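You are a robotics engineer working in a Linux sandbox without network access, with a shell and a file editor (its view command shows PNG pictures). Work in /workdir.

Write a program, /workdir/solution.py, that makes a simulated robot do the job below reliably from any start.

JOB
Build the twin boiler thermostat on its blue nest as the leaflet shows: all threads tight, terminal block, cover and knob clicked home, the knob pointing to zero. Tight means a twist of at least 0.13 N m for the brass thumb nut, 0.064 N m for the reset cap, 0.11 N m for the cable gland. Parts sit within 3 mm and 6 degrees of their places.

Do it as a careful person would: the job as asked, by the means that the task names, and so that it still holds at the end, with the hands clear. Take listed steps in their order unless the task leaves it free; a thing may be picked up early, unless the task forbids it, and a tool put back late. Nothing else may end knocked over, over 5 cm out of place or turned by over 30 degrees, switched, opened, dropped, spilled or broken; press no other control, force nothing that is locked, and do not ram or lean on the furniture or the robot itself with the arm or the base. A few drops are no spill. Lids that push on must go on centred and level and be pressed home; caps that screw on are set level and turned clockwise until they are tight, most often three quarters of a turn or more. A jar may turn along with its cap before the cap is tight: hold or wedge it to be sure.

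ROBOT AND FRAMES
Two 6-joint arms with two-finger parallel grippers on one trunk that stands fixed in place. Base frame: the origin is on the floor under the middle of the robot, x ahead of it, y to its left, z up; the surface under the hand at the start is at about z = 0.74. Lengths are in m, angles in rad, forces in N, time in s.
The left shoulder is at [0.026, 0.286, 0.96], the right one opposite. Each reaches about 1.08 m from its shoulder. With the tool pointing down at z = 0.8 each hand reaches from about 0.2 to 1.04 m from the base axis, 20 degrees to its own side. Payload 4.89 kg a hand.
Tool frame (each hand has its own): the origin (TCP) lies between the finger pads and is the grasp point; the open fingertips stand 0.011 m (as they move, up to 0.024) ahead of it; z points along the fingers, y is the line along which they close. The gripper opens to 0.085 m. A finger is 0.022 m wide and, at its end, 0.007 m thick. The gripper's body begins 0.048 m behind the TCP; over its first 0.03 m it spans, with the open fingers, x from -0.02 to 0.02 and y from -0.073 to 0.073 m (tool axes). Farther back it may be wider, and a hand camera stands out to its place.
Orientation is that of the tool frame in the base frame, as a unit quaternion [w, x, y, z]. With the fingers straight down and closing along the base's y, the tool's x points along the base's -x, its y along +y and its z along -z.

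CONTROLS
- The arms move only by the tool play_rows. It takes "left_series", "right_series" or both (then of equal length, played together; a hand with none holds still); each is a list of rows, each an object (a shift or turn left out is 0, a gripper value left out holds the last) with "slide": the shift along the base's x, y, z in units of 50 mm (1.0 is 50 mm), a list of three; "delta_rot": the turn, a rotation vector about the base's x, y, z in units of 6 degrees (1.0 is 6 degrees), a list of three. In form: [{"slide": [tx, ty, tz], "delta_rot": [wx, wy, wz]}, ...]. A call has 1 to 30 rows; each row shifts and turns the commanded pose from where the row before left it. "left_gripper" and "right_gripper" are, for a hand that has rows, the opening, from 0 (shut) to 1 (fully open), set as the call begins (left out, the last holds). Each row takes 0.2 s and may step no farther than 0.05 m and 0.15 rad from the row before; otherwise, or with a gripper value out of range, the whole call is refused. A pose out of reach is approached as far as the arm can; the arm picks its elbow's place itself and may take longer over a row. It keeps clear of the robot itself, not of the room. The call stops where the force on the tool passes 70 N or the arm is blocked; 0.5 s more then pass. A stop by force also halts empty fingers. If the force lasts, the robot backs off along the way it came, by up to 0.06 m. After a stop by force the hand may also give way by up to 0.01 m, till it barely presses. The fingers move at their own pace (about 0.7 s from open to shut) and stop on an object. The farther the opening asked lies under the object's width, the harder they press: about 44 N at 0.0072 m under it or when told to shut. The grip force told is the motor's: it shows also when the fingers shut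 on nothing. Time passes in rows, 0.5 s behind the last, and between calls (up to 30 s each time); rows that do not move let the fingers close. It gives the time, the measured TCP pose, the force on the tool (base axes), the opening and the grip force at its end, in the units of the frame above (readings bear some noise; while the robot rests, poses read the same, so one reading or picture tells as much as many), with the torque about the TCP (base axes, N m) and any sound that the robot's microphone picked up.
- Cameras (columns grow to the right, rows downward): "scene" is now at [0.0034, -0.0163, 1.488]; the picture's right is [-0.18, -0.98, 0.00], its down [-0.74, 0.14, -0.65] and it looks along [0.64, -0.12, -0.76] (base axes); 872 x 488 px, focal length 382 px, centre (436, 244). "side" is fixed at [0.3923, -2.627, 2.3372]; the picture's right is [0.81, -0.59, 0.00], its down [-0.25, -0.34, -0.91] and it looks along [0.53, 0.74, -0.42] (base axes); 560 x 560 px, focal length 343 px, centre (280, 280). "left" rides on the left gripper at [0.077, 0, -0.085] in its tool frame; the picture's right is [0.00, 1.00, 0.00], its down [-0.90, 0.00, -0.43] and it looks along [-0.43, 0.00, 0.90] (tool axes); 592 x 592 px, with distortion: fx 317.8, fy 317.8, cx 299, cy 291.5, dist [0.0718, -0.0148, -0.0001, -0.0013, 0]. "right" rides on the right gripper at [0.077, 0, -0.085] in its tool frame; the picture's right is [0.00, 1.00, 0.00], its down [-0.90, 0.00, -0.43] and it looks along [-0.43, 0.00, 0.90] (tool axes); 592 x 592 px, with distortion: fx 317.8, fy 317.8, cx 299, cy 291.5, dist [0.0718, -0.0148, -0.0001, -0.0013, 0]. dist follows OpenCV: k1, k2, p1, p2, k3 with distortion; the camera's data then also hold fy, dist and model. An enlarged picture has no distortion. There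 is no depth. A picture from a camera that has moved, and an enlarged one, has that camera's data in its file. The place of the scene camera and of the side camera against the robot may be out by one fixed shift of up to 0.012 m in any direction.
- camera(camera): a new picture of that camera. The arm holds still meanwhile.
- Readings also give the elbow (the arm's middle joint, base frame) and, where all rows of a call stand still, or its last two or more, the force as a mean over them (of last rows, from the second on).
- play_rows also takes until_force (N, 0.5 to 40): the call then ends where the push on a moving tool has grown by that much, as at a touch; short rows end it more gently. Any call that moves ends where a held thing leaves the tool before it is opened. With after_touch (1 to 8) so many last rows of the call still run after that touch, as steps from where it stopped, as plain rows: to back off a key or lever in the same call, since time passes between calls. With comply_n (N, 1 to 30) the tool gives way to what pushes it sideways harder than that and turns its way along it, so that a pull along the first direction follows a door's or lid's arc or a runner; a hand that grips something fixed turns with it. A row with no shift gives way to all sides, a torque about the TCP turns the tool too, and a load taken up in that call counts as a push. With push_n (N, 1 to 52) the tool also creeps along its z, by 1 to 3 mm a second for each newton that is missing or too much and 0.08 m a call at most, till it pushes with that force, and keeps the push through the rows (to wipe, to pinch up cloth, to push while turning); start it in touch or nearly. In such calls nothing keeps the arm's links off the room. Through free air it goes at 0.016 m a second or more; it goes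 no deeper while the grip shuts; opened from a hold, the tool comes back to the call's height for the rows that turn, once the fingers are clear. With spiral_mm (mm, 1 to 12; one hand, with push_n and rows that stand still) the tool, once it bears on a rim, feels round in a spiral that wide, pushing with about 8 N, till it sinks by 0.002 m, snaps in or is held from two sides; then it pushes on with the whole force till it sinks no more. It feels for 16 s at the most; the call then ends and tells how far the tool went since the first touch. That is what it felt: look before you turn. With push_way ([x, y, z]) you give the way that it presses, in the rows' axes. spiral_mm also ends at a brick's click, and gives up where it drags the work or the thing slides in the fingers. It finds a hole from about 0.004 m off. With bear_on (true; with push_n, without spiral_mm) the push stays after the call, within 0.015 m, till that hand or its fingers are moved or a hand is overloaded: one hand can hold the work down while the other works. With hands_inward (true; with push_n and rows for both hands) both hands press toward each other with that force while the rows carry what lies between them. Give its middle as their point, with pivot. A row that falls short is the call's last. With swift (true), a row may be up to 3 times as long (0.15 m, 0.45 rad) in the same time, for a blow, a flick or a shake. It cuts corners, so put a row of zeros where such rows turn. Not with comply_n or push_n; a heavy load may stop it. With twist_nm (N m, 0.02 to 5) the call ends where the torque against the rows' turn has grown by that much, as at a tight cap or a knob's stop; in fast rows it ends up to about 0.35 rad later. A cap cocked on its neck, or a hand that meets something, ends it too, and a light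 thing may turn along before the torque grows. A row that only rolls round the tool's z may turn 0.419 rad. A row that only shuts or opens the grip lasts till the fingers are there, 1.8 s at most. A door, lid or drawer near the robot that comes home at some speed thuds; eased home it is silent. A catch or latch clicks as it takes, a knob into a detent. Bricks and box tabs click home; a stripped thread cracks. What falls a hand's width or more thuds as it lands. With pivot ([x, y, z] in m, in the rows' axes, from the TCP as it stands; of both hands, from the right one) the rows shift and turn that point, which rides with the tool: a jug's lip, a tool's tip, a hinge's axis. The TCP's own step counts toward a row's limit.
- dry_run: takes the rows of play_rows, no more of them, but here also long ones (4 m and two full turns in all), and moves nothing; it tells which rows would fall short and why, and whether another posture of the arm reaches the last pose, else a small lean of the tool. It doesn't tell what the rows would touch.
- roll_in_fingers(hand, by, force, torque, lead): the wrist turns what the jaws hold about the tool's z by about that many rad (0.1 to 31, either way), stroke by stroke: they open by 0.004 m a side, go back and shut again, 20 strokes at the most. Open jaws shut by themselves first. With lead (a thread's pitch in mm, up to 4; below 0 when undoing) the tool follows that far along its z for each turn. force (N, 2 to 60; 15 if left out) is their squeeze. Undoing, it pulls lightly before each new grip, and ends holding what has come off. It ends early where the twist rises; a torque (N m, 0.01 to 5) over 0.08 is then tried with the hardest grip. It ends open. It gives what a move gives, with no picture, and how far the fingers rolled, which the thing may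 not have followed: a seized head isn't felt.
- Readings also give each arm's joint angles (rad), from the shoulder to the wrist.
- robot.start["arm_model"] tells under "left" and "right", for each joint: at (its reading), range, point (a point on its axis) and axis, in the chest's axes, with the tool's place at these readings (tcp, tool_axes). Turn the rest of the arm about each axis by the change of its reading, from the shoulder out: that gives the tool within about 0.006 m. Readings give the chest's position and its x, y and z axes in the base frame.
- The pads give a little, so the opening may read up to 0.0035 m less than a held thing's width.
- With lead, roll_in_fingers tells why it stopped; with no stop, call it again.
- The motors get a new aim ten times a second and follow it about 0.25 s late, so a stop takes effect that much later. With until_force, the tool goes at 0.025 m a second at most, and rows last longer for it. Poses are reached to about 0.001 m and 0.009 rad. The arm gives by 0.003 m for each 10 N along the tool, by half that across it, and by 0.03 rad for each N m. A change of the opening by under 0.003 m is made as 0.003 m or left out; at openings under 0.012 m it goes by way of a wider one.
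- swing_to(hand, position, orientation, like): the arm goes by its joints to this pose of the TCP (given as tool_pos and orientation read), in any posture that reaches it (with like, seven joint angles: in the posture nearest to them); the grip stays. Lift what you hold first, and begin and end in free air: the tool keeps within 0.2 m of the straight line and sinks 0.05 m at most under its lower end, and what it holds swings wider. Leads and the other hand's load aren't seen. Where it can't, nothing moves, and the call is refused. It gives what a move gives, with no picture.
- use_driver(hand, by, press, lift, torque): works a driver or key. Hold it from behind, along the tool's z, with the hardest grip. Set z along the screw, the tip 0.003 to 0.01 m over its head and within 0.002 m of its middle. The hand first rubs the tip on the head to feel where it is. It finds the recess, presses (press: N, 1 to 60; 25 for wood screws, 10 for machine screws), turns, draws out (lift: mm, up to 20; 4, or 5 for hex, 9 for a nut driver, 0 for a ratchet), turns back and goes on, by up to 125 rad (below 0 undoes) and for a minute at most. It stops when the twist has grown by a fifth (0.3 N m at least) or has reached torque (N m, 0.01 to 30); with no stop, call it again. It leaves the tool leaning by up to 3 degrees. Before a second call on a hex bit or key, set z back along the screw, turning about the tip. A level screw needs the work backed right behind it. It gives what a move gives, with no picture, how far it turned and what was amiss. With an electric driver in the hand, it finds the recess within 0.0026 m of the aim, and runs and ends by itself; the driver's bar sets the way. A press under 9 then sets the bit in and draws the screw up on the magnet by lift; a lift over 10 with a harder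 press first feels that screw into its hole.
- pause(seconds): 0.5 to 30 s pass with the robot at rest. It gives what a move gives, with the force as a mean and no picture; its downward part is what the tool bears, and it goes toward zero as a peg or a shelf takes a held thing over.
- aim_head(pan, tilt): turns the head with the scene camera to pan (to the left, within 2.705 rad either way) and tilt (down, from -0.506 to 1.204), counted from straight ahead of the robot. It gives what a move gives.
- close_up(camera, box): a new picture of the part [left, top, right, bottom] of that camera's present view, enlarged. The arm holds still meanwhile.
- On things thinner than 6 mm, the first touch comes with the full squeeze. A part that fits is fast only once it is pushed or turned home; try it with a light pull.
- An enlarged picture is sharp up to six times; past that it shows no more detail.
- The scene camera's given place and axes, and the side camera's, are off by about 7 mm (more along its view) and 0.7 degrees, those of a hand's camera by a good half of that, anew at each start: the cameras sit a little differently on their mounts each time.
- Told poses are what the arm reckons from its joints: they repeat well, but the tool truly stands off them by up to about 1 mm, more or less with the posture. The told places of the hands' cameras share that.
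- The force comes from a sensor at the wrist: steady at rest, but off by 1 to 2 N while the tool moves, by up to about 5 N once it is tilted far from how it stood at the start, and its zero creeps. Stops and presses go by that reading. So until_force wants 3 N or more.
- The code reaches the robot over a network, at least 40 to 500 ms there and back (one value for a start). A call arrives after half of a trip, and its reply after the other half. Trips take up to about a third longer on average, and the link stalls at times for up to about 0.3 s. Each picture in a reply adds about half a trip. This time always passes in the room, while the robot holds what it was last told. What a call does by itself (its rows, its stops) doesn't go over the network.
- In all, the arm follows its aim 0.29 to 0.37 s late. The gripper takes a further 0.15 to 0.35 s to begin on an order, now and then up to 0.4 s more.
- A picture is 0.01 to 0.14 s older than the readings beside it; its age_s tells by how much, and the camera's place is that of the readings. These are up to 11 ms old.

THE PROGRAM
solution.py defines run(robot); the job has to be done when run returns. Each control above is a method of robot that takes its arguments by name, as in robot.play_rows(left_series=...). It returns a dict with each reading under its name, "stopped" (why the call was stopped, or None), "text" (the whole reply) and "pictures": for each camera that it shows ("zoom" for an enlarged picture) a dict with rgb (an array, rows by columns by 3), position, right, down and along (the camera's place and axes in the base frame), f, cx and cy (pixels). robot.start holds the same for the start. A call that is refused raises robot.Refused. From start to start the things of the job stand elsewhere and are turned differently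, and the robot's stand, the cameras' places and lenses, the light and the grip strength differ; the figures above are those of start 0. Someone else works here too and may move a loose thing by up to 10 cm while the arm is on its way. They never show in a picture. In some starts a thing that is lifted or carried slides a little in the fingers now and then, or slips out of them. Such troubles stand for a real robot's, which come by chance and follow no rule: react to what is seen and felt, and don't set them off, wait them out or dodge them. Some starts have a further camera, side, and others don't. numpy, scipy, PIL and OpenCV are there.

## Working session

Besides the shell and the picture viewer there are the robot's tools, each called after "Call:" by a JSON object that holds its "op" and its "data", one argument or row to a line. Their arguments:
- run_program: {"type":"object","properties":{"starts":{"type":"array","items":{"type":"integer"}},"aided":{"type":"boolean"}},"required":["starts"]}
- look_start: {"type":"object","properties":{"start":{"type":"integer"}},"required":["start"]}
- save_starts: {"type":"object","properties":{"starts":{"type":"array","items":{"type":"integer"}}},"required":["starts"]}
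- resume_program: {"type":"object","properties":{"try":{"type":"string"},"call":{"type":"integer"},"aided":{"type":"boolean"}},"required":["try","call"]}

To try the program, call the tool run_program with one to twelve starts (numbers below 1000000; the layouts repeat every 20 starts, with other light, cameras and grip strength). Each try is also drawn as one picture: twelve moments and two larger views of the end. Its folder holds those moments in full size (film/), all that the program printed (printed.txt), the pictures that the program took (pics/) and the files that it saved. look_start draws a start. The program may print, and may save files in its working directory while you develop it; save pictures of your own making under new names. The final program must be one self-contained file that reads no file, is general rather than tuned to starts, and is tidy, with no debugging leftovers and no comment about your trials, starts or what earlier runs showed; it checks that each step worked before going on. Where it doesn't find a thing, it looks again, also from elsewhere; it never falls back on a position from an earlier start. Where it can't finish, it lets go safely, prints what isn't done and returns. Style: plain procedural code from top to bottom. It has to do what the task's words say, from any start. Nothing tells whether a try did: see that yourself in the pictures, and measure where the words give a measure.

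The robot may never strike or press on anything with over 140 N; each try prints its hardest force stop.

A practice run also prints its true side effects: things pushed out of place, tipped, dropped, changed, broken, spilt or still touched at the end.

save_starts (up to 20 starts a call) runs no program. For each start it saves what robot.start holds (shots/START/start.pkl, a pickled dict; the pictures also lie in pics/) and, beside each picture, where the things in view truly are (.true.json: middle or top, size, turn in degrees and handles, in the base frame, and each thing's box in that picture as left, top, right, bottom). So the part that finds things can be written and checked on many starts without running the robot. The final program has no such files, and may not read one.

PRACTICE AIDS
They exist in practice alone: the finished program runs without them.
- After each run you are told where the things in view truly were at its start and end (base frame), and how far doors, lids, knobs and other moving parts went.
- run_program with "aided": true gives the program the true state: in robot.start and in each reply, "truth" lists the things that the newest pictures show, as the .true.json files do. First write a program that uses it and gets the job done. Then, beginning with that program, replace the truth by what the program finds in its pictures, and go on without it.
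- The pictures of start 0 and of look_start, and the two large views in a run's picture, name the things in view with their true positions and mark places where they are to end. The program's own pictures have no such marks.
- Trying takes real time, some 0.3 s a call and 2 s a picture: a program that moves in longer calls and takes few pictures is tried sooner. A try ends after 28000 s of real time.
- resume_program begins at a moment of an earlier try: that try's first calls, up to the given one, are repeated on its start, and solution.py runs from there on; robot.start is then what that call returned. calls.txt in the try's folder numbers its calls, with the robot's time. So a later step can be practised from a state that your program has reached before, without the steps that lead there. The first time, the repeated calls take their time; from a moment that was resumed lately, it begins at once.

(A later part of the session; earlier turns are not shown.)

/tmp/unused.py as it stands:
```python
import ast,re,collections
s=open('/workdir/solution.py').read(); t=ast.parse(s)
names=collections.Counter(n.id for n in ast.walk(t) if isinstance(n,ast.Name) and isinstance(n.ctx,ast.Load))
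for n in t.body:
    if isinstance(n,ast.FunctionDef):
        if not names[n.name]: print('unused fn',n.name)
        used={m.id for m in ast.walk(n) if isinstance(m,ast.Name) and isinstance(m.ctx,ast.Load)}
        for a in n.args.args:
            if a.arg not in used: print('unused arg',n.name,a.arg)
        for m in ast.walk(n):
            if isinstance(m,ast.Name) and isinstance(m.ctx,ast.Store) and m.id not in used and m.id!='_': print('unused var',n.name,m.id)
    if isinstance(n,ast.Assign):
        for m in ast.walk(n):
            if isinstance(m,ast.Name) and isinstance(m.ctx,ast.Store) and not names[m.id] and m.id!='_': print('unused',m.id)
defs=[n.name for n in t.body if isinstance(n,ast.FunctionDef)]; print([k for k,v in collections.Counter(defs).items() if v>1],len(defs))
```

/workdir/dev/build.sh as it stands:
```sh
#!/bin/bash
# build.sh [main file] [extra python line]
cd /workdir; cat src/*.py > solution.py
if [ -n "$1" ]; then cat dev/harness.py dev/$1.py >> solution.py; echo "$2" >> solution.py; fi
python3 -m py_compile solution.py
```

```bash
cd /workdir; cat src/70_handle.py
```

```text
# ---------------------------------------------------------------- taking a part


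def part_picture(hand, kind, pose, margin=6 * MM):
    return picture_of(hand, apply(pose, kind.model.corners), margin)


def picture_in_hand(part):
    """A picture of the held part, as taken in the frame of the tool."""
    view = part_picture(part.hand, part.kind, tool(part.hand) @ part.in_hand)
    return SimpleNamespace(**{**vars(view), 'told': CAMERA_MOUNT, 'blockers': [(view.blockers[0][0], np.eye(4))]})


def traced(part, view, others):
    """The held part's model with the edges that face this camera, and with those that the picture shows on it as well."""
    model, local = part.kind.model, inverse(eye_pose(view)) @ part.in_hand
    eye, tensor = inverse(local)[:3, 3], gradients(view.rgb, 1.5)
    own, skin = facing_edges(model, eye), model.skin[dot(model.normals, eye - model.skin) > 0]
    own = own[unblocked(view, model, part.in_hand, model.points[own], [])]
    samples = apply(local, skin[unblocked(view, model, part.in_hand, skin, others)])
    if min(len(samples), len(own)) < 20:
        return model
    strength = np.sqrt(tensor[..., 2])
    rows, columns = np.nonzero(strength > 10)
    slope = np.arctan2(tensor[rows, columns, 1], tensor[rows, columns, 0]) / 2
    uv, normals = np.column_stack([columns, rows]), np.column_stack([np.cos(slope), np.sin(slope)])
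    beside = [strength[tuple(np.clip(np.round(uv + side * normals), 0, len(strength) - 1).astype(int).T[::-1])] for side in (-1, 1)]
    distance, nearest = cKDTree(pixels(view, samples)).query(uv)
    depth = samples[nearest, 2:]
    points, lengths = apply(inverse(local), np.column_stack([(uv - view.centre) / view.f, np.ones(len(uv))]) * depth), depth[:, 0] / view.f
    keep = np.flatnonzero((strength[rows, columns] >= np.maximum(*beside)) & (distance * lengths < 0.9 * model.step)
                          & (np.abs(apply(part.in_hand, points)[:, 1]) < (part.width / 2 - 1) * MM))
    stride = len(keep) // 600 + 1
    keep = keep[::stride]
    points = np.concatenate([model.points[own], points[keep]])
    return SimpleNamespace(**{
        **vars(model), 'points': points, 'faces': np.tile(unit(eye - points)[:, None], (1, 2, 1)), 'sharp': np.ones(len(points), bool),
        'tangents': np.concatenate([model.tangents[own], np.cross(UP, normals[keep] @ np.eye(2, 3)) @ local[:3, :3]]),
        'weights': np.concatenate([model.weights[own], stride * lengths[keep] / model.step]), 'radii': 0 * model.radii, 'templates': {}})


def holding(part):
    return -4 < finger_gap(part.hand) - part.width < 1.5


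def slid_poses(part, view, pads, sideways):
    """The held part's pose as it was, and those that the picture suggests if it has sunk along the z of pads or swung about its y."""
    arm = np.linalg.norm(apply(part.in_hand, part.kind.model.corners) - pads[:3, 3], axis=1).max()
    pitches, chosen = 8 * np.sinh(np.arange(-14, 15) / 8) * np.clip(MM / arm, 0.012, 0.04), [part.in_hand]
    poses = [pads @ frame(turn([0, pitch, 0]), (side * MM, 0, fall * MM)) @ inverse(pads) @ part.in_hand
             for pitch in pitches for fall in range(-4, 9) for side in range(-sideways, sideways + 1)]
    for pose in ranked(part.trace, poses, [view], 0.7 * MM)[:60]:
        if len(chosen) < 4 and all(apart(part.kind, pose, other) > 1.2 * MM for other in chosen):
            chosen.append(pose)
    return chosen


def look_in_hand(part):
    """Measure where the held part now sits between the fingers. Tells whether it was found there."""
    if not holding(part):
        return False
    view, fits = picture_in_hand(part), []
    pads = frame(aligning(UP, -(view.tool[2, :3] + part.traced_at[2, :3]) * [1, 0, 1]), (0, 0, (fingertip(part.width) - 3) * MM))
    sideways = min(round(3 * angle(view.tool[2, :3], part.traced_at[2, :3])), 2)
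    spread = [(0.15 + 0.3 * sideways) * MM, 0.4 * MM, MM, 0.01, 0.03, 0.01]
    for pose in slid_poses(part, view, pads, sideways):
        motion, score = fit_group([(part.trace, pose)], pads, [view], (1.4 if fits else 0.7) * MM, spread)
        change = inverse(pads) @ motion @ pose @ inverse(part.in_hand) @ pads
        unlikely = np.abs(change[:3, 3]) @ [14, 4, 4] + 0.25 * abs(change[0, 2])
        fits.append(((0.92 if fits else 1) * score - unlikely, score, motion @ pose))
    _, score, pose = max(fits, key=lambda fit: fit[0])
    if score > 0.28 and apart(part.kind, pose, part.in_hand) > 0.6 * MM:
        part.in_hand = pose
        part.trace, part.traced_at = traced(part, view, []), view.tool
    return score > 0.28


def feel_to(hand, goal, force=6.0, step=0.005):
    """Go straight to goal unless something is met. Tells whether nothing was."""
    return move(hand, goal, step, until_force=force)


def withdraw(hand, way, distance, first=0.0):
    """Back a hand away, slowly at first unless a longer first step is given."""
    start = tool(hand)
    steps = np.concatenate([[0.003, 0.008, 0.017], np.arange(0.03, distance, 0.02), [distance]])
    return play(hand, [shifted(start, way * k) for k in steps[(steps >= first) & (steps <= distance)]])


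def least_score(part):
    """How well a picture has to bear out a part that is to be gripped: the more often it was found again, the less."""
    return max(0.45 - 0.1 * part.misses, 0.25)


def close_in(part, plan, grip, views):
    """Bring the open fingers around a part, with a last look on the way, and close them. Tells whether they hold it."""
    hand, back, before = plan.hand, -plan.take[:3, 2], part.pose
    if not move(hand, shifted(before @ grip, back * 0.05), 0.025) or not feel_to(hand, shifted(before @ grip, back * 0.015)):
        return False
    last = part_picture(hand, part.kind, part.pose)
    if in_sight(part, last) and not all(relocate(part, some, 1.4 * MM, 0.73 * least_score(part)) for some in ([last], [*views, last])):
        return False
    if not feel_to(hand, part.pose @ grip, step=0.004):
        return False
    set_gap(hand, 0)
    return holding(part)


def take(part, plan):
    """Look at a part, grip it as planned and lift it. Tells whether it is in the hand."""
    kind, hand, gap, back = part.kind, plan.hand, plan.gap, -plan.take[:3, 2]
    grip, planned, part.hand, part.width = inverse(part.pose) @ plan.take, part.pose, hand, plan.width
    entry = clear_pose(hand, plan.take, back, gap, 0.06)
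    if entry is None or not travel(hand, entry, gap):
        part.shunned.append((hand, plan.take))
        return False
    views = [part_picture(hand, kind, part.pose, 10 * MM)]
    if (in_sight(part, views[0]) or not part.misses) and not relocate(part, views, 3 * MM, least_score(part), roam=True):
        part.shunned += [(hand, plan.take)] * (part.misses > 1)
        lose(part)
        return False
    if apart(kind, planned, part.pose) > 3 * MM:
        return False
    if not close_in(part, plan, grip, views):
        set_gap(hand, gap)
        withdraw(hand, back, max((entry - tool(hand))[:3, 3] @ back, 0.02))
        part.shunned.append((hand, plan.take))
        lose(part)
        return False
    cell.held, part.in_hand = part, inverse(tool(hand)) @ part.pose
    part.shunned, part.misses, part.stuck, part.touched = [], 0, 0, cell.reading['t']
    view = picture_in_hand(part)
    others = [(model, inverse(view.tool) @ pose) for model, pose in obstacles()]
    part.in_hand, _ = refit(kind, part.in_hand, [view], 2.5 * MM, [0.0005, 0.002, 0.0002, 0.01, 0.01, 0.05], others)
    part.trace = traced(part, view, others)
    part.traced_at, part.gripped = view.tool, part.in_hand
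    return withdraw(hand, plan.way, lift_along(plan.way))


def push_clear(part):
    """Push a part along the bench, out of a place where it can't be gripped."""
    plan = plan_push(part, obstacles(part))
    if plan and travel(plan.hand, plan.entry, 0):
        if feel_to(plan.hand, plan.start):
            feel_to(plan.hand, shifted(plan.start, plan.shift), 10)
            part.pose, part.pushed = shifted(part.pose, plan.shift), plan.shift
        withdraw(plan.hand, -plan.start[:3, 2], np.linalg.norm((plan.entry - plan.start)[:3, 3]))


# ---------------------------------------------------------------- making a part fast

ROLL_LIMIT = 2.85


def wrist_roll(hand):
    return posture(hand, tool(hand)[None])[0][0, 5]


def wrist_twist(hand):
    """The torque against a clockwise turn about the tool's z."""
    return -tool(hand)[:3, 2] @ cell.reading[hand + '_wrist_torque']


def spin(hand, by, rest=0, **options):
    """Roll the tool about its z, then let it rest for so many rows. Gives the turns that it made."""
    start, before, count = tool(hand), wrist_roll(hand), int(abs(by) / 0.41) + 1
    play(hand, [start @ at(yaw=by * min(k + 1, count) / count) for k in range(count + rest)], **options)
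    return (wrist_roll(hand) - before) / (2 * np.pi)


def regrip(part, roll, place):
    """Open the fingers, roll them round the part and grip it again with the tool at place. Gives the twist while open."""
    hand = part.hand
    set_gap(hand, part.width + 5.5)
    spin(hand, roll - wrist_roll(hand))
    idle = wrist_twist(hand)
    play(hand, [frame(tool(hand)[:3, :3], place)] * 3, part.width - 8)
    return idle


def tighten(part, place, least):
    """Turn the part on in small steps until the twist is well over least, unless it turns freely. Gives the highest twist."""
    idle, highest = regrip(part, min(wrist_roll(part.hand), 1.0), place), 0.0
    for step in range(26):
        spin(part.hand, 0.06, rest=2)
        highest = max(highest, wrist_twist(part.hand) - idle)
        if highest > least + 0.045 or step > 7 and highest < 0.05:
            break
    return highest


def unscrew(part, pitch):
    """Undo a part until it comes off in the fingers."""
    for _ in range(4):
        order('roll_in_fingers', hand=part.hand, by=-31, force=40, torque=0.4, lead=-pitch)
        if holding(part):
            break
    set_gap(part.hand, 0)


def screw_down(part):
    """Turn the held part down its thread, stroke by stroke, and tighten it. If that fails, take it off again and say so."""
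    hand, (turns, pitch, least) = part.hand, THREADS[part.kind.name]
    start, turned = tool(hand)[:3, 3], 0.0
    for _ in range(2 * turns + 2):
        turned += spin(hand, ROLL_LIMIT - wrist_roll(hand), twist_nm=0.09)
        place = start - min(turned, turns) * pitch * MM * UP
        if cell.reading['stopped'] or turned > turns:
            highest = tighten(part, place - 1.5 * MM * UP * (part.kind.name == 'nut'), least)
            if highest > 0.6 * least and turned > 0.6 * turns:
                highest = highest if highest > 1.1 * least else tighten(part, place - 2.5 * MM * UP, least)
                cell.doubts += [f'a {part.kind.name} took a twist of only {highest:.3f} N m'] * int(highest < least)
                return True
            if highest > least:
                break
        regrip(part, -ROLL_LIMIT, place)
        if not holding(part):
            return False
    unscrew(part, pitch)
    return False


def clicked():
    return any('snap' in sound or 'click' in sound for sound in cell.sounds)


def press_on(part, place):
    """Press on top of a part that is not held, with the fingers shut."""
    hand, top = part.hand, part.pose[2, 3] + (71.2 * MM if part.kind.name == 'cover' else part.kind.model.high[2])
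    touch = frame(tool(hand)[:3, :3], (*place[:2], top + fingertip(0) * MM))
    if travel(hand, shifted(touch, 0.03 * UP), 0) and not feel_to(hand, shifted(touch, -0.004 * UP), step=0.004):
        play(hand, [tool(hand)] * 12, push_n=50)
    withdraw(hand, UP, 0.07, 0.03)


# ---------------------------------------------------------------- putting a part down


def base_picture(hand, part, wanted):
    """A picture of what lies around the place where a part is wanted."""
    reach = 0.8 * min(part.kind.model.radius + 0.04, 0.1)
    corners = reach * np.array(list(product((-1, 1), (-1, 1), (0,)))) @ cell.nest[:3, :3].T
    return picture_of(hand, apply(wanted, part.kind.model.middle) + corners, 0.01)


def lookout(part, wanted, things):
    """A pose above the place where the held part is wanted from which the camera sees past the part."""
    points = points_near(things, wanted[:3, 3], part.kind.model.radius + 0.03)[::20]
    for side in (0, 0.05, -0.05, 0.09, -0.09, 0.13, -0.13, 0):
        pose = clear_pose(part.hand, wanted @ inverse(part.in_hand) @ frame(pos=(0, side, 0)), UP, part.width)
        if pose is not None:
            back = inverse(pose @ part.in_hand)
            if not len(points) or hidden(part.kind.model, apply(back, points), apply(back @ pose, CAMERA_MOUNT[:3, 3])).mean() < 0.3:
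                break
    return pose


def hover_height(model, pose, things):
    """How far above this pose a part is still 5 mm from the things that it goes onto."""
    points = points_near(things, apply(pose, model.middle), model.radius + 0.1)
    for height in np.arange(0.1, 0.008, -0.001):
        if clearance(model, apply(inverse(shifted(pose, height * UP)), points), 6 * MM).min(initial=1) < 5 * MM:
            return height + MM
    return 0.008


def sits_askew(part, plan):
    """Whether the held part has slid so far between the fingers that it is better gripped anew than put as planned."""
    goal, swung = plan.wanted @ inverse(part.in_hand), angle(part.in_hand[:3, 2], part.gripped[:3, 2])
    slide, points = apart(part.kind, part.in_hand, part.gripped), points_near(obstacles(), goal[:3, 3], 0.2)
    if not plan.target.base or slide < MM or part.slides > 2:
        return False
    if plan.target.seat and (part.kind.name in THREADS or part.kind.name in CLICKS):
        return slide > 1.5 * MM or swung > 0.04
    return swung > 0.11 or room_for_gripper(goal[None], part.width + 6, part.width + 3, points)[0] < 0.3


def bring(part, plan):
    """Carry the held part to just above its place and line it up. Gives the pose that it is to have there, or None."""
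    hand, wanted, things = part.hand, plan.wanted, base_things(plan.target.base)
    pose = lookout(part, wanted, things)
    if pose is None or not travel(hand, pose):
        return None
    views, height = [], hover_height(part.kind.model, wanted, things)
    for closer in (True, False):
        if not look_in_hand(part):
            return None
        if sits_askew(part, plan):
            part.slides += 1
            return None
        if things:
            views.append(base_picture(hand, part, wanted))
            motion, score = fit_group(things, frame(pos=plan.wanted[:3, 3]), views, 2.5 * MM, [0.002, 0.002, 0.0001, 0.0005, 0.0005, 0.01])
            wanted = motion @ plan.wanted
            if plan.target.seat and score < 0.2:
                return None
        goal = shifted(wanted @ inverse(part.in_hand), height * UP)
        if closer and not (travel(hand, shifted(goal, 0.015 * UP)) and feel_to(hand, goal)):
            return None
    return wanted if move(hand, goal) else None


def height_over(part, wanted):
    return (tool(part.hand)[2, 3] - (wanted @ inverse(part.in_hand))[2, 3]) / MM


def insert(part, wanted, plan):
    """Let the held part down into its place, feeling for the way in if it catches. Tells whether it went in."""
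    hand, name = part.hand, part.kind.name if plan.target.seat else None
    proud = THREADS[name][0] * THREADS[name][1] if name in THREADS else CLICKS.get(name, 0)
    caught, jammed = (1.7, 5) if name in THREADS else (1.3, 1.6) if name == 'bezel' else (2.2, 2.5)
    feel_to(hand, shifted(wanted @ inverse(part.in_hand), -(0.007 + plan.target.drop) * UP), 8 if plan.target.base else 4, 0.0035)
    if not plan.target.base or not holding(part):
        return holding(part) and height_over(part, wanted) < 6
    if height_over(part, wanted) > proud + caught or name and part.jams:
        play(hand, [tool(hand)] * 3, push_n=10, spiral_mm=4, push_way=[0, 0, -1])
    in_line = np.linalg.norm((tool(hand) @ part.in_hand - wanted)[:2, 3]) < 5 * MM
    low_enough = -4 - plan.target.drop / MM < height_over(part, wanted) < proud + jammed
    return holding(part) and (in_line and low_enough or name in CLICKS and clicked())


def let_go(part):
    """Open the fingers and draw them away from the part."""
    hand, pressing = part.hand, abs(cell.reading[part.hand + '_ft_force'][2]) > 6
    part.pose, cell.held = tool(hand) @ part.in_hand, None
    set_gap(hand, part.width + 6)
    withdraw(hand, -tool(hand)[:3, 2], 0.07, 0.03 if pressing else 0)


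def stayed(part, wanted, exactly):
    """Look whether a part that was let go lies where it was wanted: exactly, or else thereabouts."""
    for again in (False, True):
        part.pose = wanted
        views = pictures_around(apply(wanted, part.kind.model.middle), max(part.kind.model.radius, 0.05)) if again \
            else [part_picture(part.hand, part.kind, wanted, (10 if exactly else 20) * MM)]
        if relocate(part, views, 3 * MM, 0.33 if again and exactly else 0.45, roam=not exactly) \
                and not (exactly and apart(part.kind, part.pose, wanted) > (3 + again) * MM):
            return True
    return False


def put(part, plan):
    """Set the held part down as planned, make it fast if this is its seat, and look whether it stayed there."""
    hand, name = part.hand, part.kind.name if plan.target.seat else None
    for _ in range(2):
        wanted, cell.sounds = bring(part, plan), []
        if wanted is None:
            return False
        if insert(part, wanted, plan):
            break
        part.jams += plan.target.seat
        withdraw(hand, UP, 0.03 + max(part.kind.model.high[2], 0.01))
    else:
        return False
    if name in THREADS and not screw_down(part):
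        part.jams += 1
        withdraw(hand, UP, 0.05)
        return False
    if name in CLICKS:
        play(hand, [tool(hand)] * 10, push_n=35)
    let_go(part)
    if name in CLICKS and not clicked():
        press_on(part, apply(wanted, [-12 * MM * (name == 'cover'), 0, 0]))
    fast = name in THREADS or name in CLICKS and clicked()
    if not stayed(part, plan.target.fall @ shifted(wanted, -plan.target.drop * UP), plan.target.base is not None):
        if not fast:
            part.tumbled = True
            lose(part)
            return False
        cell.doubts.append(f'the {name} is fast, but was not seen in its place')
    if name in CLICKS and not fast:
        part.presses += 1
        if part.presses < 3:
            return False
        cell.doubts.append(f'the {name} was not heard to click')
    if plan.target.seat:
        part.pose, part.seated = plan.wanted, True
    return True


def set_aside(part):
    """Free the hand of a part that could not be put where it was wanted, or note that it has fallen."""
    hand = part.hand
    set_gap(hand, 0)
    plan = holding(part) and plan_for_held(part, obstacles())
    if plan:
        put(part, plan)
    if cell.held is None:
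        return
    if finger_gap(hand) > 2:
        for spot in free_spots(obstacles()):
            goal = frame(tool(hand)[:3, :3], spot)
            above = clear_pose(hand, goal, UP, part.width)
            if above is not None and travel(hand, above):
                feel_to(hand, goal, 5)
                break
    let_go(part)
    part.tumbled = True
    lose(part)
```

```bash
cd /workdir; export OMP_NUM_THREADS=1 OPENBLAS_NUM_THREADS=1; dev/build.sh undo 'H.limit=3000'; tail -12 solution.py; sed -n 420,432p runs/029_start105/calls.txt | cut -c1-200; ls keep/ck | head -20; df -h /workdir | tail -1
```

```text
            k=len(poses)+H.doom; H.doom=None; p.doomed=getattr(p,'doomed',0)+1
            if k>0 and not f(hand,poses[:k]): return False
            print('   ',stamp(),'PRACTICE DROP',p.kind.name,where(p.kind,tool(hand)@p.in_hand))
            f(hand,[tool(hand)],p.width+7); f(hand,[tool(hand)],0); return False
    return f(hand,poses,gap,**options)
_sd=screw_down; H.once={'nut','gland','cap'}
def screw_down(part):
    r=_sd(part)
    if r and part.kind.name in H.once:
        H.once.remove(part.kind.name); unscrew(part,THREADS[part.kind.name][1]); print('   UNDONE',part.kind.name,finger_gap(part.hand)); return False
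    return r
H.limit=3000
420 691.0 s play_rows
421 692.3 s play_rows
422 693.5 s play_rows
423 694.8 s play_rows
424 696.1 s play_rows
425 697.8 s play_rows
426 699.9 s play_rows
427 700.0 s close_up
428 702.9 s play_rows
429 702.9 s close_up
430 704.0 s play_rows
431 706.3 s play_rows
432 706.3 s close_up
100_1051.80.pkl
100_172.10.pkl
100_242.80.pkl
100_317.60.pkl
100_361.50.pkl
100_401.00.pkl
100_434.60.pkl
100_476.90.pkl
100_545.00.pkl
100_596.90.pkl
100_633.80.pkl
100_665.80.pkl
100_741.40.pkl
100_773.90.pkl
100_806.90.pkl
100_99.30.pkl
101_101.90.pkl
101_1011.80.pkl
101_1088.40.pkl
101_1132.00.pkl
/dev/vda        252G   18G   64G  22% /
```

Call:
{"op": "resume_program", "data": {
  "try": "029_start105",
  "call": 427
}}

```text
start 105: the program ran to its end; ended at 1987 s after 480 calls; force stops 0; side effects: none; picture: runs/030_start105/film.png
truly, at the start (base frame, m): thermostat chassis middle [0.499, 0.109, 0.781], turned 110.0 degrees; bulb sensor middle [0.783, 0.5, 0.751], turned -150.0 degrees; ceramic switch deck middle [0.607, 0.489, 0.755], turned 56.0 degrees; push pin middle [0.729, 0.396, 0.75], turned 52.0 degrees; copper contact blade middle [0.47, 0.398, 0.744], turned -49.0 degrees; return spring middle [0.684, -0.109, 0.747], turned 163.0 degrees; bulb sensor middle [0.592, 0.221, 0.751], turned -171.0 degrees; ceramic switch deck middle [0.463, 0.488, 0.755], turned -111.0 degrees; push pin middle [0.479, 0.24, 0.75], turned -168.0 degrees; copper contact blade middle [0.802, 0.395, 0.744], turned -90.0 degrees; return spring middle [0.768, -0.105, 0.747], turned 97.0 degrees; spindle bridge middle [0.719, 0.187, 0.76], turned 175.0 degrees; dial bezel middle [0.667, -0.394, 0.744], turned -45.0 degrees; terminal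 block middle [0.768, 0.093, 0.748], turned -71.0 degrees; brass thumb nut middle [0.47, -0.165, 0.745], turned -102.0 degrees; brass thumb nut middle [0.552, -0.052, 0.745], turned 90.0 degrees
truly, at the end (base frame, m): thermostat chassis middle [0.62, 0.05, 0.845], turned -90.0 degrees; bulb sensor middle [0.619, 0.038, 0.791], turned 59.0 degrees; ceramic switch deck middle [0.62, 0.038, 0.847], turned -89.0 degrees; push pin middle [0.62, 0.086, 0.84], turned -69.0 degrees; copper contact blade middle [0.62, 0.086, 0.855], turned -90.0 degrees; return spring middle [0.62, 0.07, 0.859], turned 178.0 degrees; bulb sensor middle [0.62, 0.086, 0.791], turned -137.0 degrees; ceramic switch deck middle [0.62, 0.086, 0.847], turned -90.0 degrees; push pin middle [0.62, 0.038, 0.84], turned 102.0 degrees; copper contact blade middle [0.62, 0.038, 0.855], turned 91.0 degrees; return spring middle [0.621, 0.022, 0.859], turned 129.0 degrees; spindle bridge middle [0.62, 0.062, 0.885], turned -90.0 degrees; dial bezel middle [0.62, 0.086, 0.891], turned 0.0 degrees; terminal block middle [0.62, -0.021, 0.824], turned -90.0 degrees; brass thumb nut middle [0.62, 0.122, 0.875], turned -9.0 degrees; thermostat cover middle [0.62, 0.05, 0.854], turned -90.0 degrees
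The thermostat is built.
```

```bash
cd /workdir; cat runs/030_start105/notes.txt | head -60; grep -n -i "roll_in\|UNDONE" runs/030_start105/log.txt | cut -c1-600 | head -30
```

```text
restore /workdir/keep/ck/105_699.90.pkl 700.0
[427 t700 r728] surveyed True missing [] rss 111 nest [0.62 0.05 0.74] -90.0
  [427 t700 r728] nut [ 215. -150.    5.] up[-0.04 -0.01  1.  ] left w20 z3.7 2>0 way1.0 to SEAT 1s
      insert nut True h[4.46] off[0.47 0.27] calls1
      tighten nut 0.201 calls10
      screw nut True turned 6.01
   UNDONE nut 19.5
    [489 t1006 r1379] PUT FAILED nut held
    [489 t1006 r1379] SET ASIDE nut gap19.5
    [508 t1037 r1413] CHECK moved False in place 0.53 d[ 0.36  0.07 -0.02] r[-0.09  0.    0.29] 4 views 3s
  [508 t1037 r1415] nut [-450.   89.    5.] up[0. 0. 1.] left w20 z2.2 0>0 way1.0 to SEAT 0s
      insert nut True h[4.99, 4.79] off[-0.03 -0.62] calls2
      tighten nut 0.191 calls4
      screw nut True turned 6.01
  [563 t1154 r1631] cover [281.  81.  29.] up[ 0.  1. -0.] left w71 z35.6 45>45 way1.0 to [-330.  220.   88.] up[-1.  0.  0.] 11s
      in hand cover True scores [] pads[-0.31  0.18  0.63] r[ 0.12  0.14 -0.05] n774 gap70.8
  [582 t1197 r1682] cover [-330.  221.   88.] up[-1.  0. -0.] left w58 z63.1 45>45 way1.0 to [-460.  220.   38.] up[0. 0. 1.] 11s
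  [601 t1237 r1722] cover [-460.  220.   39.] up[-0. -0.  1.] left w58 z51.0 0>0 way1.0 to SEAT 0s
      insert cover True h[1.04] off[0.1  0.33] calls1
  [623 t1271 r1785] gland [176. -25.  15.] up[ 1.    0.   -0.03] right w23 z8.8 62>30 way1.0 to gland ring 12s
  [645 t1314 r1823] gland [ 324. -126.   19.] up[0.01 0.   1.  ] right w23 z11.3 0>0 way1.0 to SEAT 1s
      insert gland True h[4.04] off[0.32 0.75] calls1
      tighten gland 0.161 calls5
      screw gland True turned 2.98
   UNDONE gland 22.9
    [685 t1481 r2187] PUT FAILED gland held
    [685 t1481 r2187] SET ASIDE gland gap22.9
      in hand gland True scores [] pads[ 0.11 -0.06  4.47] r[-0.07 -0.68  0.02] n799 gap22.9
    [706 t1517 r2233] CHECK moved False in place 0.55 d[-0.12  0.11 -0.71] r[0.16 0.04 0.  ] 4 views 5s
  [706 t1517 r2234] gland [ 325. -125.   19.] up[ 0.01 -0.    1.  ] right w23 z11.3 1>0 way1.0 to SEAT 1s
      insert gland True h[3.88, 3.98] off[1.11 1.53] calls2
      tighten gland 0.170 calls5
      screw gland True turned 2.95
  [746 t1605 r2411] cap [54. 82.  8.] up[-0. -0.  1.] right w21 z6.0 7>7 way1.0 to [280. 140.   8.] up[0. 0. 1.] 14s
  [765 t1650 r2452] cap [280. 139.   8.] up[0. 0. 1.] right w21 z5.0 0>0 way1.0 to SEAT 0s
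      insert cap True h[2.37] off[ 0.47 -0.98] calls1
      tighten cap 0.111 calls7
      screw cap True turned 2.99
   UNDONE cap 20.799999999999997
    [807 t1807 r2776] PUT FAILED cap held
    [807 t1807 r2776] SET ASIDE cap gap20.8
      in hand cap True scores [] pads[-0.05  0.14  1.69] r[-0.22 -0.11  0.44] n699 gap20.8
    [824 t1839 r2812] CHECK moved False in place 0.60 d[-0.34  0.04 -0.27] r[ 0.07 -0.02  0.24] 3 views 4s
  [824 t1839 r2813] cap [280. 140.   8.] up[0. 0. 1.] right w21 z5.0 0>0 way1.0 to SEAT 0s
      insert cap True h[2.73] off[ 0.71 -0.42] calls2
      tighten cap 0.110 calls4
      screw cap True turned 2.99
  [863 t1918 r2929] bezel [445.  48.   4.] up[ 0.01 -0.    1.  ] right w44 z1.7 1>0 way1.0 to SEAT 1s
      insert bezel True h[-0.31] off[-0.13  0.29] calls1
  [884 t1948 r2956] knob [468. -50.  10.] up[-0.01 -0.    1.  ] right w28 z7.5 0>0 way1.0 to SEAT 1s
      insert knob True h[2.56] off[-0.31 -0.31] calls1
The thermostat is built.
[907 t1987 r2999] end rss 253
90:    #485 878.1 roll_in_fingers {'hand': 'left', 'by': -31, 'force': 40, 'torque': 0.4, 'lead': -0.8} -> [ 47.37  -1.46 159.18] F[0.4 0.7 0.3] Tz0.000 gap30.4 g0 e[-1.6  0.3  3.7][ -0.94   0.85 120.08]! {'fingers rolled': '-14.661', 'strokes': '6'}
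92:    #486 941.8 roll_in_fingers {'hand': 'left', 'by': -31, 'force': 40, 'torque': 0.4, 'lead': -0.8} -> [ 47.57  -0.36 160.58] F[ 0.4 -0.1 -0.6] Tz-0.010 gap29.6 g0 e[ 1.1 -0.2  1.4][0.3  0.37 0.  ]! {'fingers rolled': '-12.566', 'strokes': '5'}
94:    #487 1003.0 roll_in_fingers {'hand': 'left', 'by': -31, 'force': 40, 'torque': 0.4, 'lead': -0.8} -> [ 48.47   0.24 167.77] F[0.6 0.1 0.3] Tz0.000 gap19.5 g46 e[ 0.6 -0.9  7.2][ 0.03  0.87 -0.51]! {'stopped': 'it has come off its thread and is still held', 'fingers rolled': '-12.566', 'strokes': '5'}
97:   UNDONE nut 19.5
468:    #682 1445.8 roll_in_fingers {'hand': 'right', 'by': -31, 'force': 40, 'torque': 0.4, 'lead': -1.2} -> [ 63.85  -0.16 184.47] F[-0.7 -0.2  1.5] Tz0.000 gap34.4 g0 e[-0.5   1.5   5.57][  -0.85   -0.6  -139.54]! {'fingers rolled': '-16.406', 'strokes': '6'}
470:    #683 1478.0 roll_in_fingers {'hand': 'right', 'by': -31, 'force': 40, 'torque': 0.4, 'lead': -1.2} -> [ 63.95   0.64 191.37] F[-0.8  0.3  0.6] Tz-0.020 gap22.9 g46 e[ 0.8 -0.1  6.9][ 0.   -0.11  0.12]! {'stopped': 'it has come off its thread and is still held', 'fingers rolled': '-6.283', 'strokes': '3'}
473:   UNDONE gland 22.9
687:    #804 1786.3 roll_in_fingers {'hand': 'right', 'by': -31, 'force': 40, 'torque': 0.4, 'lead': -1.0} -> [ 12.05  -0.46 179.89] F[-0.2  0.3  0.4] Tz0.010 gap31.5 g0 e[-0.4  0.6  4.1][  -1.54   -0.54 -139.58]! {'fingers rolled': '-16.406', 'strokes': '6'}
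689:    #805 1804.5 roll_in_fingers {'hand': 'right', 'by': -31, 'force': 40, 'torque': 0.4, 'lead': -1.0} -> [ 12.25  -0.06 185.89] F[-0.5  0.4  0.4] Tz0.000 gap20.8 g46 e[ 0.4 -0.2  6. ][0.   0.   0.11]! {'stopped': 'it has come off its thread and is still held', 'fingers rolled': '-3.142', 'strokes': '2'}
692:   UNDONE cap 20.799999999999997
```

View /workdir/runs/030_start105/film.png

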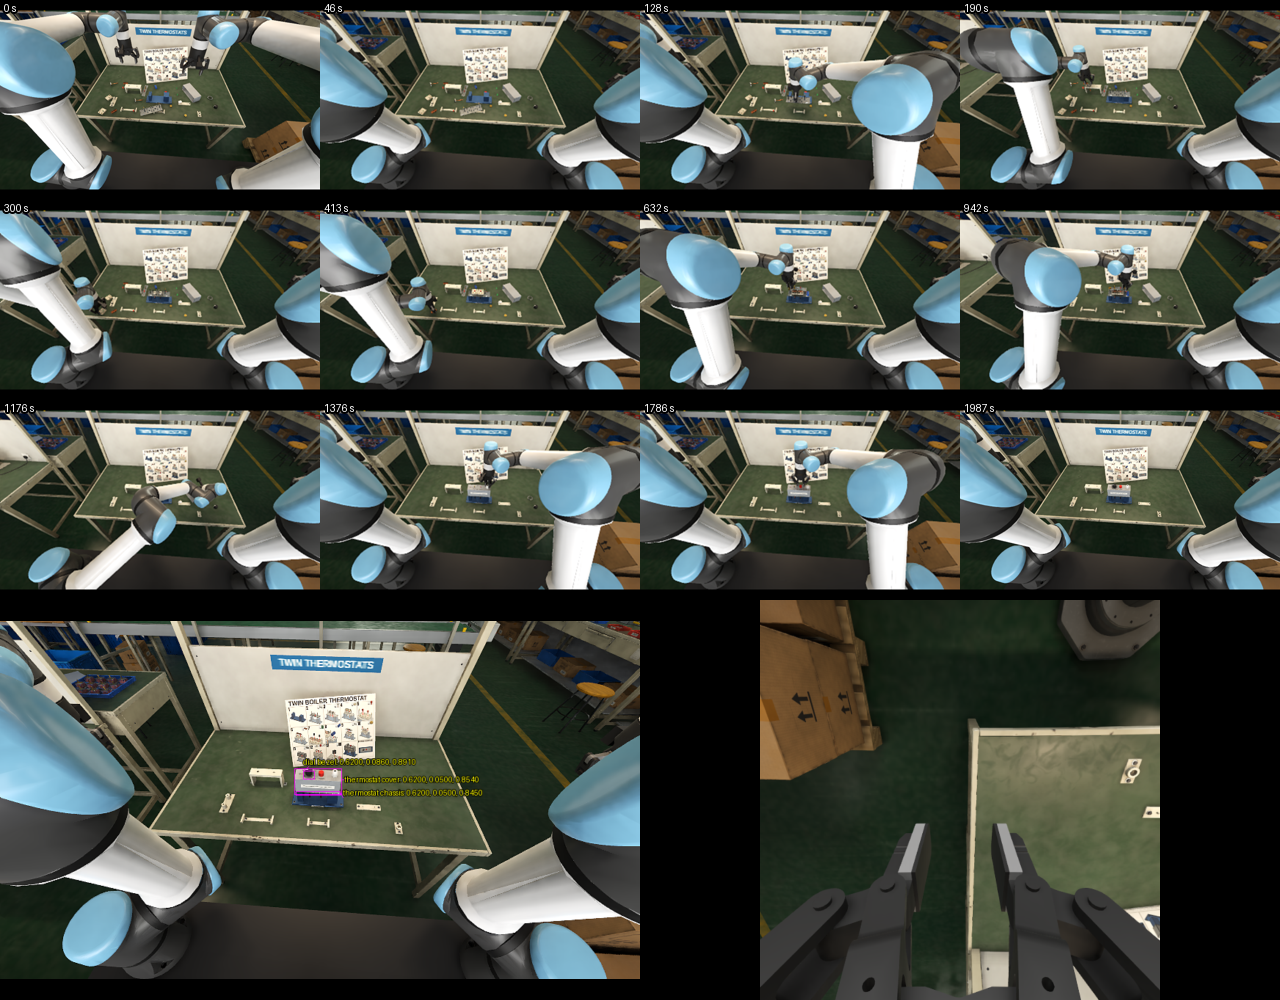

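```bash
cd /workdir; export OMP_NUM_THREADS=1 OPENBLAS_NUM_THREADS=1; dev/build.sh; wc -l solution.py; ls /tmp/unused.py && python3 /tmp/unused.py; awk 'length>140' solution.py | head; cat src/80_job.py
```

```text
2645 solution.py
/tmp/unused.py
unused var colour_spots vote
unused var colour_spots vote
unused fn run
[] 225


# ---------------------------------------------------------------- checking what is built


def assembly(built):
    """The parts that are built together, as one part with the frame of the chassis."""
    names, back = [part.kind.name for part in built], inverse(cell.nest @ ON_NEST)
    model = shape(2, *[stack(apply(back @ part.pose, piece.rings) / MM, piece.colour, piece.solid)
                       for part in built for piece in part.kind.model.pieces])
    if 'cover' in names:
        spot = pinch(58, -80, 80, 4, 75, (0, -12))
    elif 'nut' in names:
        spot = pinch(31.2, -52, 28, 54.2, 62.5, [-12])
    else:
        spot = pinch(58, -40, 20, -3, 4, (0, -12))
    return new_part(kind_of('assembly', model, 1, ('steel', 30, (0, 0, 2)), [spot]))


def shifted_on_nest(whole, seat, views, others):
    """Measure where the assembly is. Tells whether it has left its seat, and how well the pictures bear out that it is there."""
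    model = whole.kind.model
    guess = best_shift(model, [seat @ at(yaw=yaw) for yaw in np.arange(-0.39, 0.4, 0.03)], views, 0.03, 0.003)
    (_, in_place), (whole.pose, score) = (fit_pose(model, pose, views, reach, [0.7 * reach] * 3 + [10 * reach] * 3, others)
                                          for pose, reach in ((seat, 1.4 * MM), (guess, 6 * MM)))
    return score > max(in_place + 0.1, 0.35) and apart(whole.kind, whole.pose, seat) > 4 * MM, in_place


def put_back(whole, seat):
    """Lift the assembly back onto the pegs of the nest."""
    parts, cell.parts, whole.slides = cell.parts, [whole, *[part for part in cell.parts if not part.seated]], 3
    plan = plan_move(whole, [[stop_at(seat, 'nest', True)]], obstacles(whole))
    if plan and plan.target.seat and take(whole, plan):
        put(whole, plan)
    if cell.held:
        goal = seat @ inverse(whole.in_hand)
        if travel(whole.hand, shifted(goal, 0.03 * UP)):
            feel_to(whole.hand, goal)
        let_go(whole)
    cell.parts, whole.seated = parts, False


def check_build():
    """Look whether what is built is still in place. Put it back if it was moved as a whole, and note parts that came off."""
    built, seat, cell.disturbed = [part for part in cell.parts if part.seated], cell.nest @ ON_NEST, False
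    whole, others = assembly(built), obstacles(*built)
    for _ in range(5):
        views = pictures_around(seat[:3, 3], 0.11)
        moved, in_place = shifted_on_nest(whole, seat, views, others)
        if not moved:
            break
        put_back(whole, seat)
    else:
        cell.doubts.append('the assembly was not seen back on the pegs of the nest')
    for part in built if in_place > 0.3 and not moved else ():
        near = [view for view in views if in_sight(part, view)]
        if part.kind.name in LAID_ON and len(near) > 1 and fitted(part, part.pose, near, 1.4 * MM)[0] < 0.3:
            part.seated, part.tumbled = False, True
            lose(part)


def check_due():
    """Whether something may have knocked against what is built, and nothing that has fallen can now be hiding it."""
    return cell.disturbed and any(part.seated for part in cell.parts) \
        and not any(part.tumbled if part.pose is None else on_nest(part) for part in cell.parts if not part.seated)


# ---------------------------------------------------------------- the job


def move_away(part, place):
    things = obstacles(part)
    return plan_move(part, ways_aside(part, place, things), things)


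def next_move(parts, seat):
    """The part to move next, and how: first what lies on the nest, then one of these parts, else what hems them in."""
    for other in loose_parts():
        plan = not any(other is part for part in parts[:1]) and on_nest(other) and move_away(other, cell.nest[:3, 3])
        if plan:
            return other, plan
    for part in parts:
        plan = plan_move(part, ways_to_seat(part, seat, obstacles(part)), obstacles(part))
        if plan:
            return part, plan
    points = apply(parts[0].pose, parts[0].kind.model.cloud[::5])
    others = [other for other in loose_parts() if other is not parts[0]]
    gaps = [clearance(other.kind.model, apply(inverse(other.pose), points), 0.07).min() for other in others]
    for i in np.argsort(gaps)[:np.sum(np.array(gaps) < 0.07)]:
        plan = move_away(others[i], points.mean(axis=0))
        if plan:
            return others[i], plan
    return None, None


def advance(kind, seat):
    """Make one move toward having a part of this kind in that seat; if there is none, look again. Tells whether there was one."""
    wanted = [part for part in cell.parts if part.kind is kind and not part.seated]
    parts = sorted([part for part in wanted if part.pose is not None], key=lambda part: (base_of(part) is None, -part.touched))
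    for part in parts if kind.name not in THREADS and kind.name not in CLICKS else ():
        if apart(kind, part.pose, seat) < 2 * MM:
            part.pose, part.seated = seat, True
            return True
    part, plan = next_move(parts, seat) if parts else (None, None)
    if plan is None:
        if parts:
            if parts[0].stuck:
                push_clear(parts[0])
            parts[0].stuck = min(parts[0].stuck + 1, 2)
            lose(parts[0])
        look_for((parts or wanted)[0])
        return False
    cell.disturbed |= on_nest(part)
    if not (take(part, plan) and put(part, plan)):
        cell.disturbed |= np.linalg.norm((tool(plan.hand) - cell.nest)[:2, 3]) < 0.2
    if cell.held is not None:
        set_aside(cell.held)
    return True


def follow_leaflet():
    """Work through the steps in their order, until all are done or one has taken too many attempts."""
    effort = np.zeros(len(STEPS) + 1)
    while effort.max() < 36:
        for part in cell.parts:
            if part.pose is None and part.last is not None:
                look_for(part)
        steps = open_steps()
        if check_due():
            check_build()
        elif steps:
            effort[len(steps)] += 1 if advance(*steps[0]) else 4
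        else:
            break


def run(robot):
    cell.robot, cell.reading = robot, dict(robot.start)
    try:
        if survey_bench():
            follow_leaflet()
    except robot.Refused as refusal:
        print('The robot refused a call:', refusal)
        if cell.held is not None:
            set_aside(cell.held)
    travel(cell.working, park_pose(cell.working))
    if not cell.parts:
        print('Nothing is done: the nest was not found.')
    elif open_steps():
        print('Not done:', ', '.join(kind.name for kind, _ in open_steps()))
    elif not cell.doubts:
        print('The thermostat is built.')
    for doubt in cell.doubts:
        print('Not sure to be done:', doubt)
```

```bash
cd /workdir; export OMP_NUM_THREADS=1 OPENBLAS_NUM_THREADS=1; cat dev/mockall.sh; timeout 560 dev/mockall.sh 0.02 1 7 14 2>&1 | tail -20
```

```text
#!/bin/bash
# mockall.sh P seed layouts...
cd /workdir; export OMP_NUM_THREADS=1 OPENBLAS_NUM_THREADS=1; P=$1; S=$2; shift; shift
printf '%s\n' "$@" | xargs -P2 -I{} sh -c "timeout 500 python3 dev/mock.py {} $P $S > /tmp/mk{}.txt 2>&1"
for L in "$@"; do echo "== $L: $(grep -c ' ok' /tmp/mk$L.txt) $(grep -v ' ok' /tmp/mk$L.txt | grep -v -e '^cal' -e bench_pic -e pictures_around| tr -s ' ' | tr '\n' ';' | cut -c1-600) || $(grep 'None ok' /tmp/mk$L.txt | awk '{print $4}' | tr '\n' ' ') $(grep ' ok' /tmp/mk$L.txt | tail -1)"; done
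== 7: 25  move_away sensor ; dump /tmp/noplan7_51.pkl; check; press_on terminal ;The thermostat is built.;rss 173; || cover cover  [619 t932 r81] knob right -> nest ok
== 14: 28  dump /tmp/noplan14_294.pkl; look_for blade ; set_aside bridge ; check;[691 t1037 r96] bezel right -> nest TAKE FAILED; look_for bezel ;The thermostat is built.;rss 170; || sensor pin cover cover  [727 t1090 r99] knob right -> nest ok
```

```bash
cd /workdir; dev/build.sh; cp solution.py keep/solution031.py; mkdir -p keep/src031; cp src/*.py keep/src031/; md5sum solution.py; free -m
```

```text
58c435989a2a675a2fa973c607fd547a  solution.py
               total        used        free      shared  buff/cache   available
Mem:            3984         400        3207          13         672        3583
Swap:              0           0           0
```

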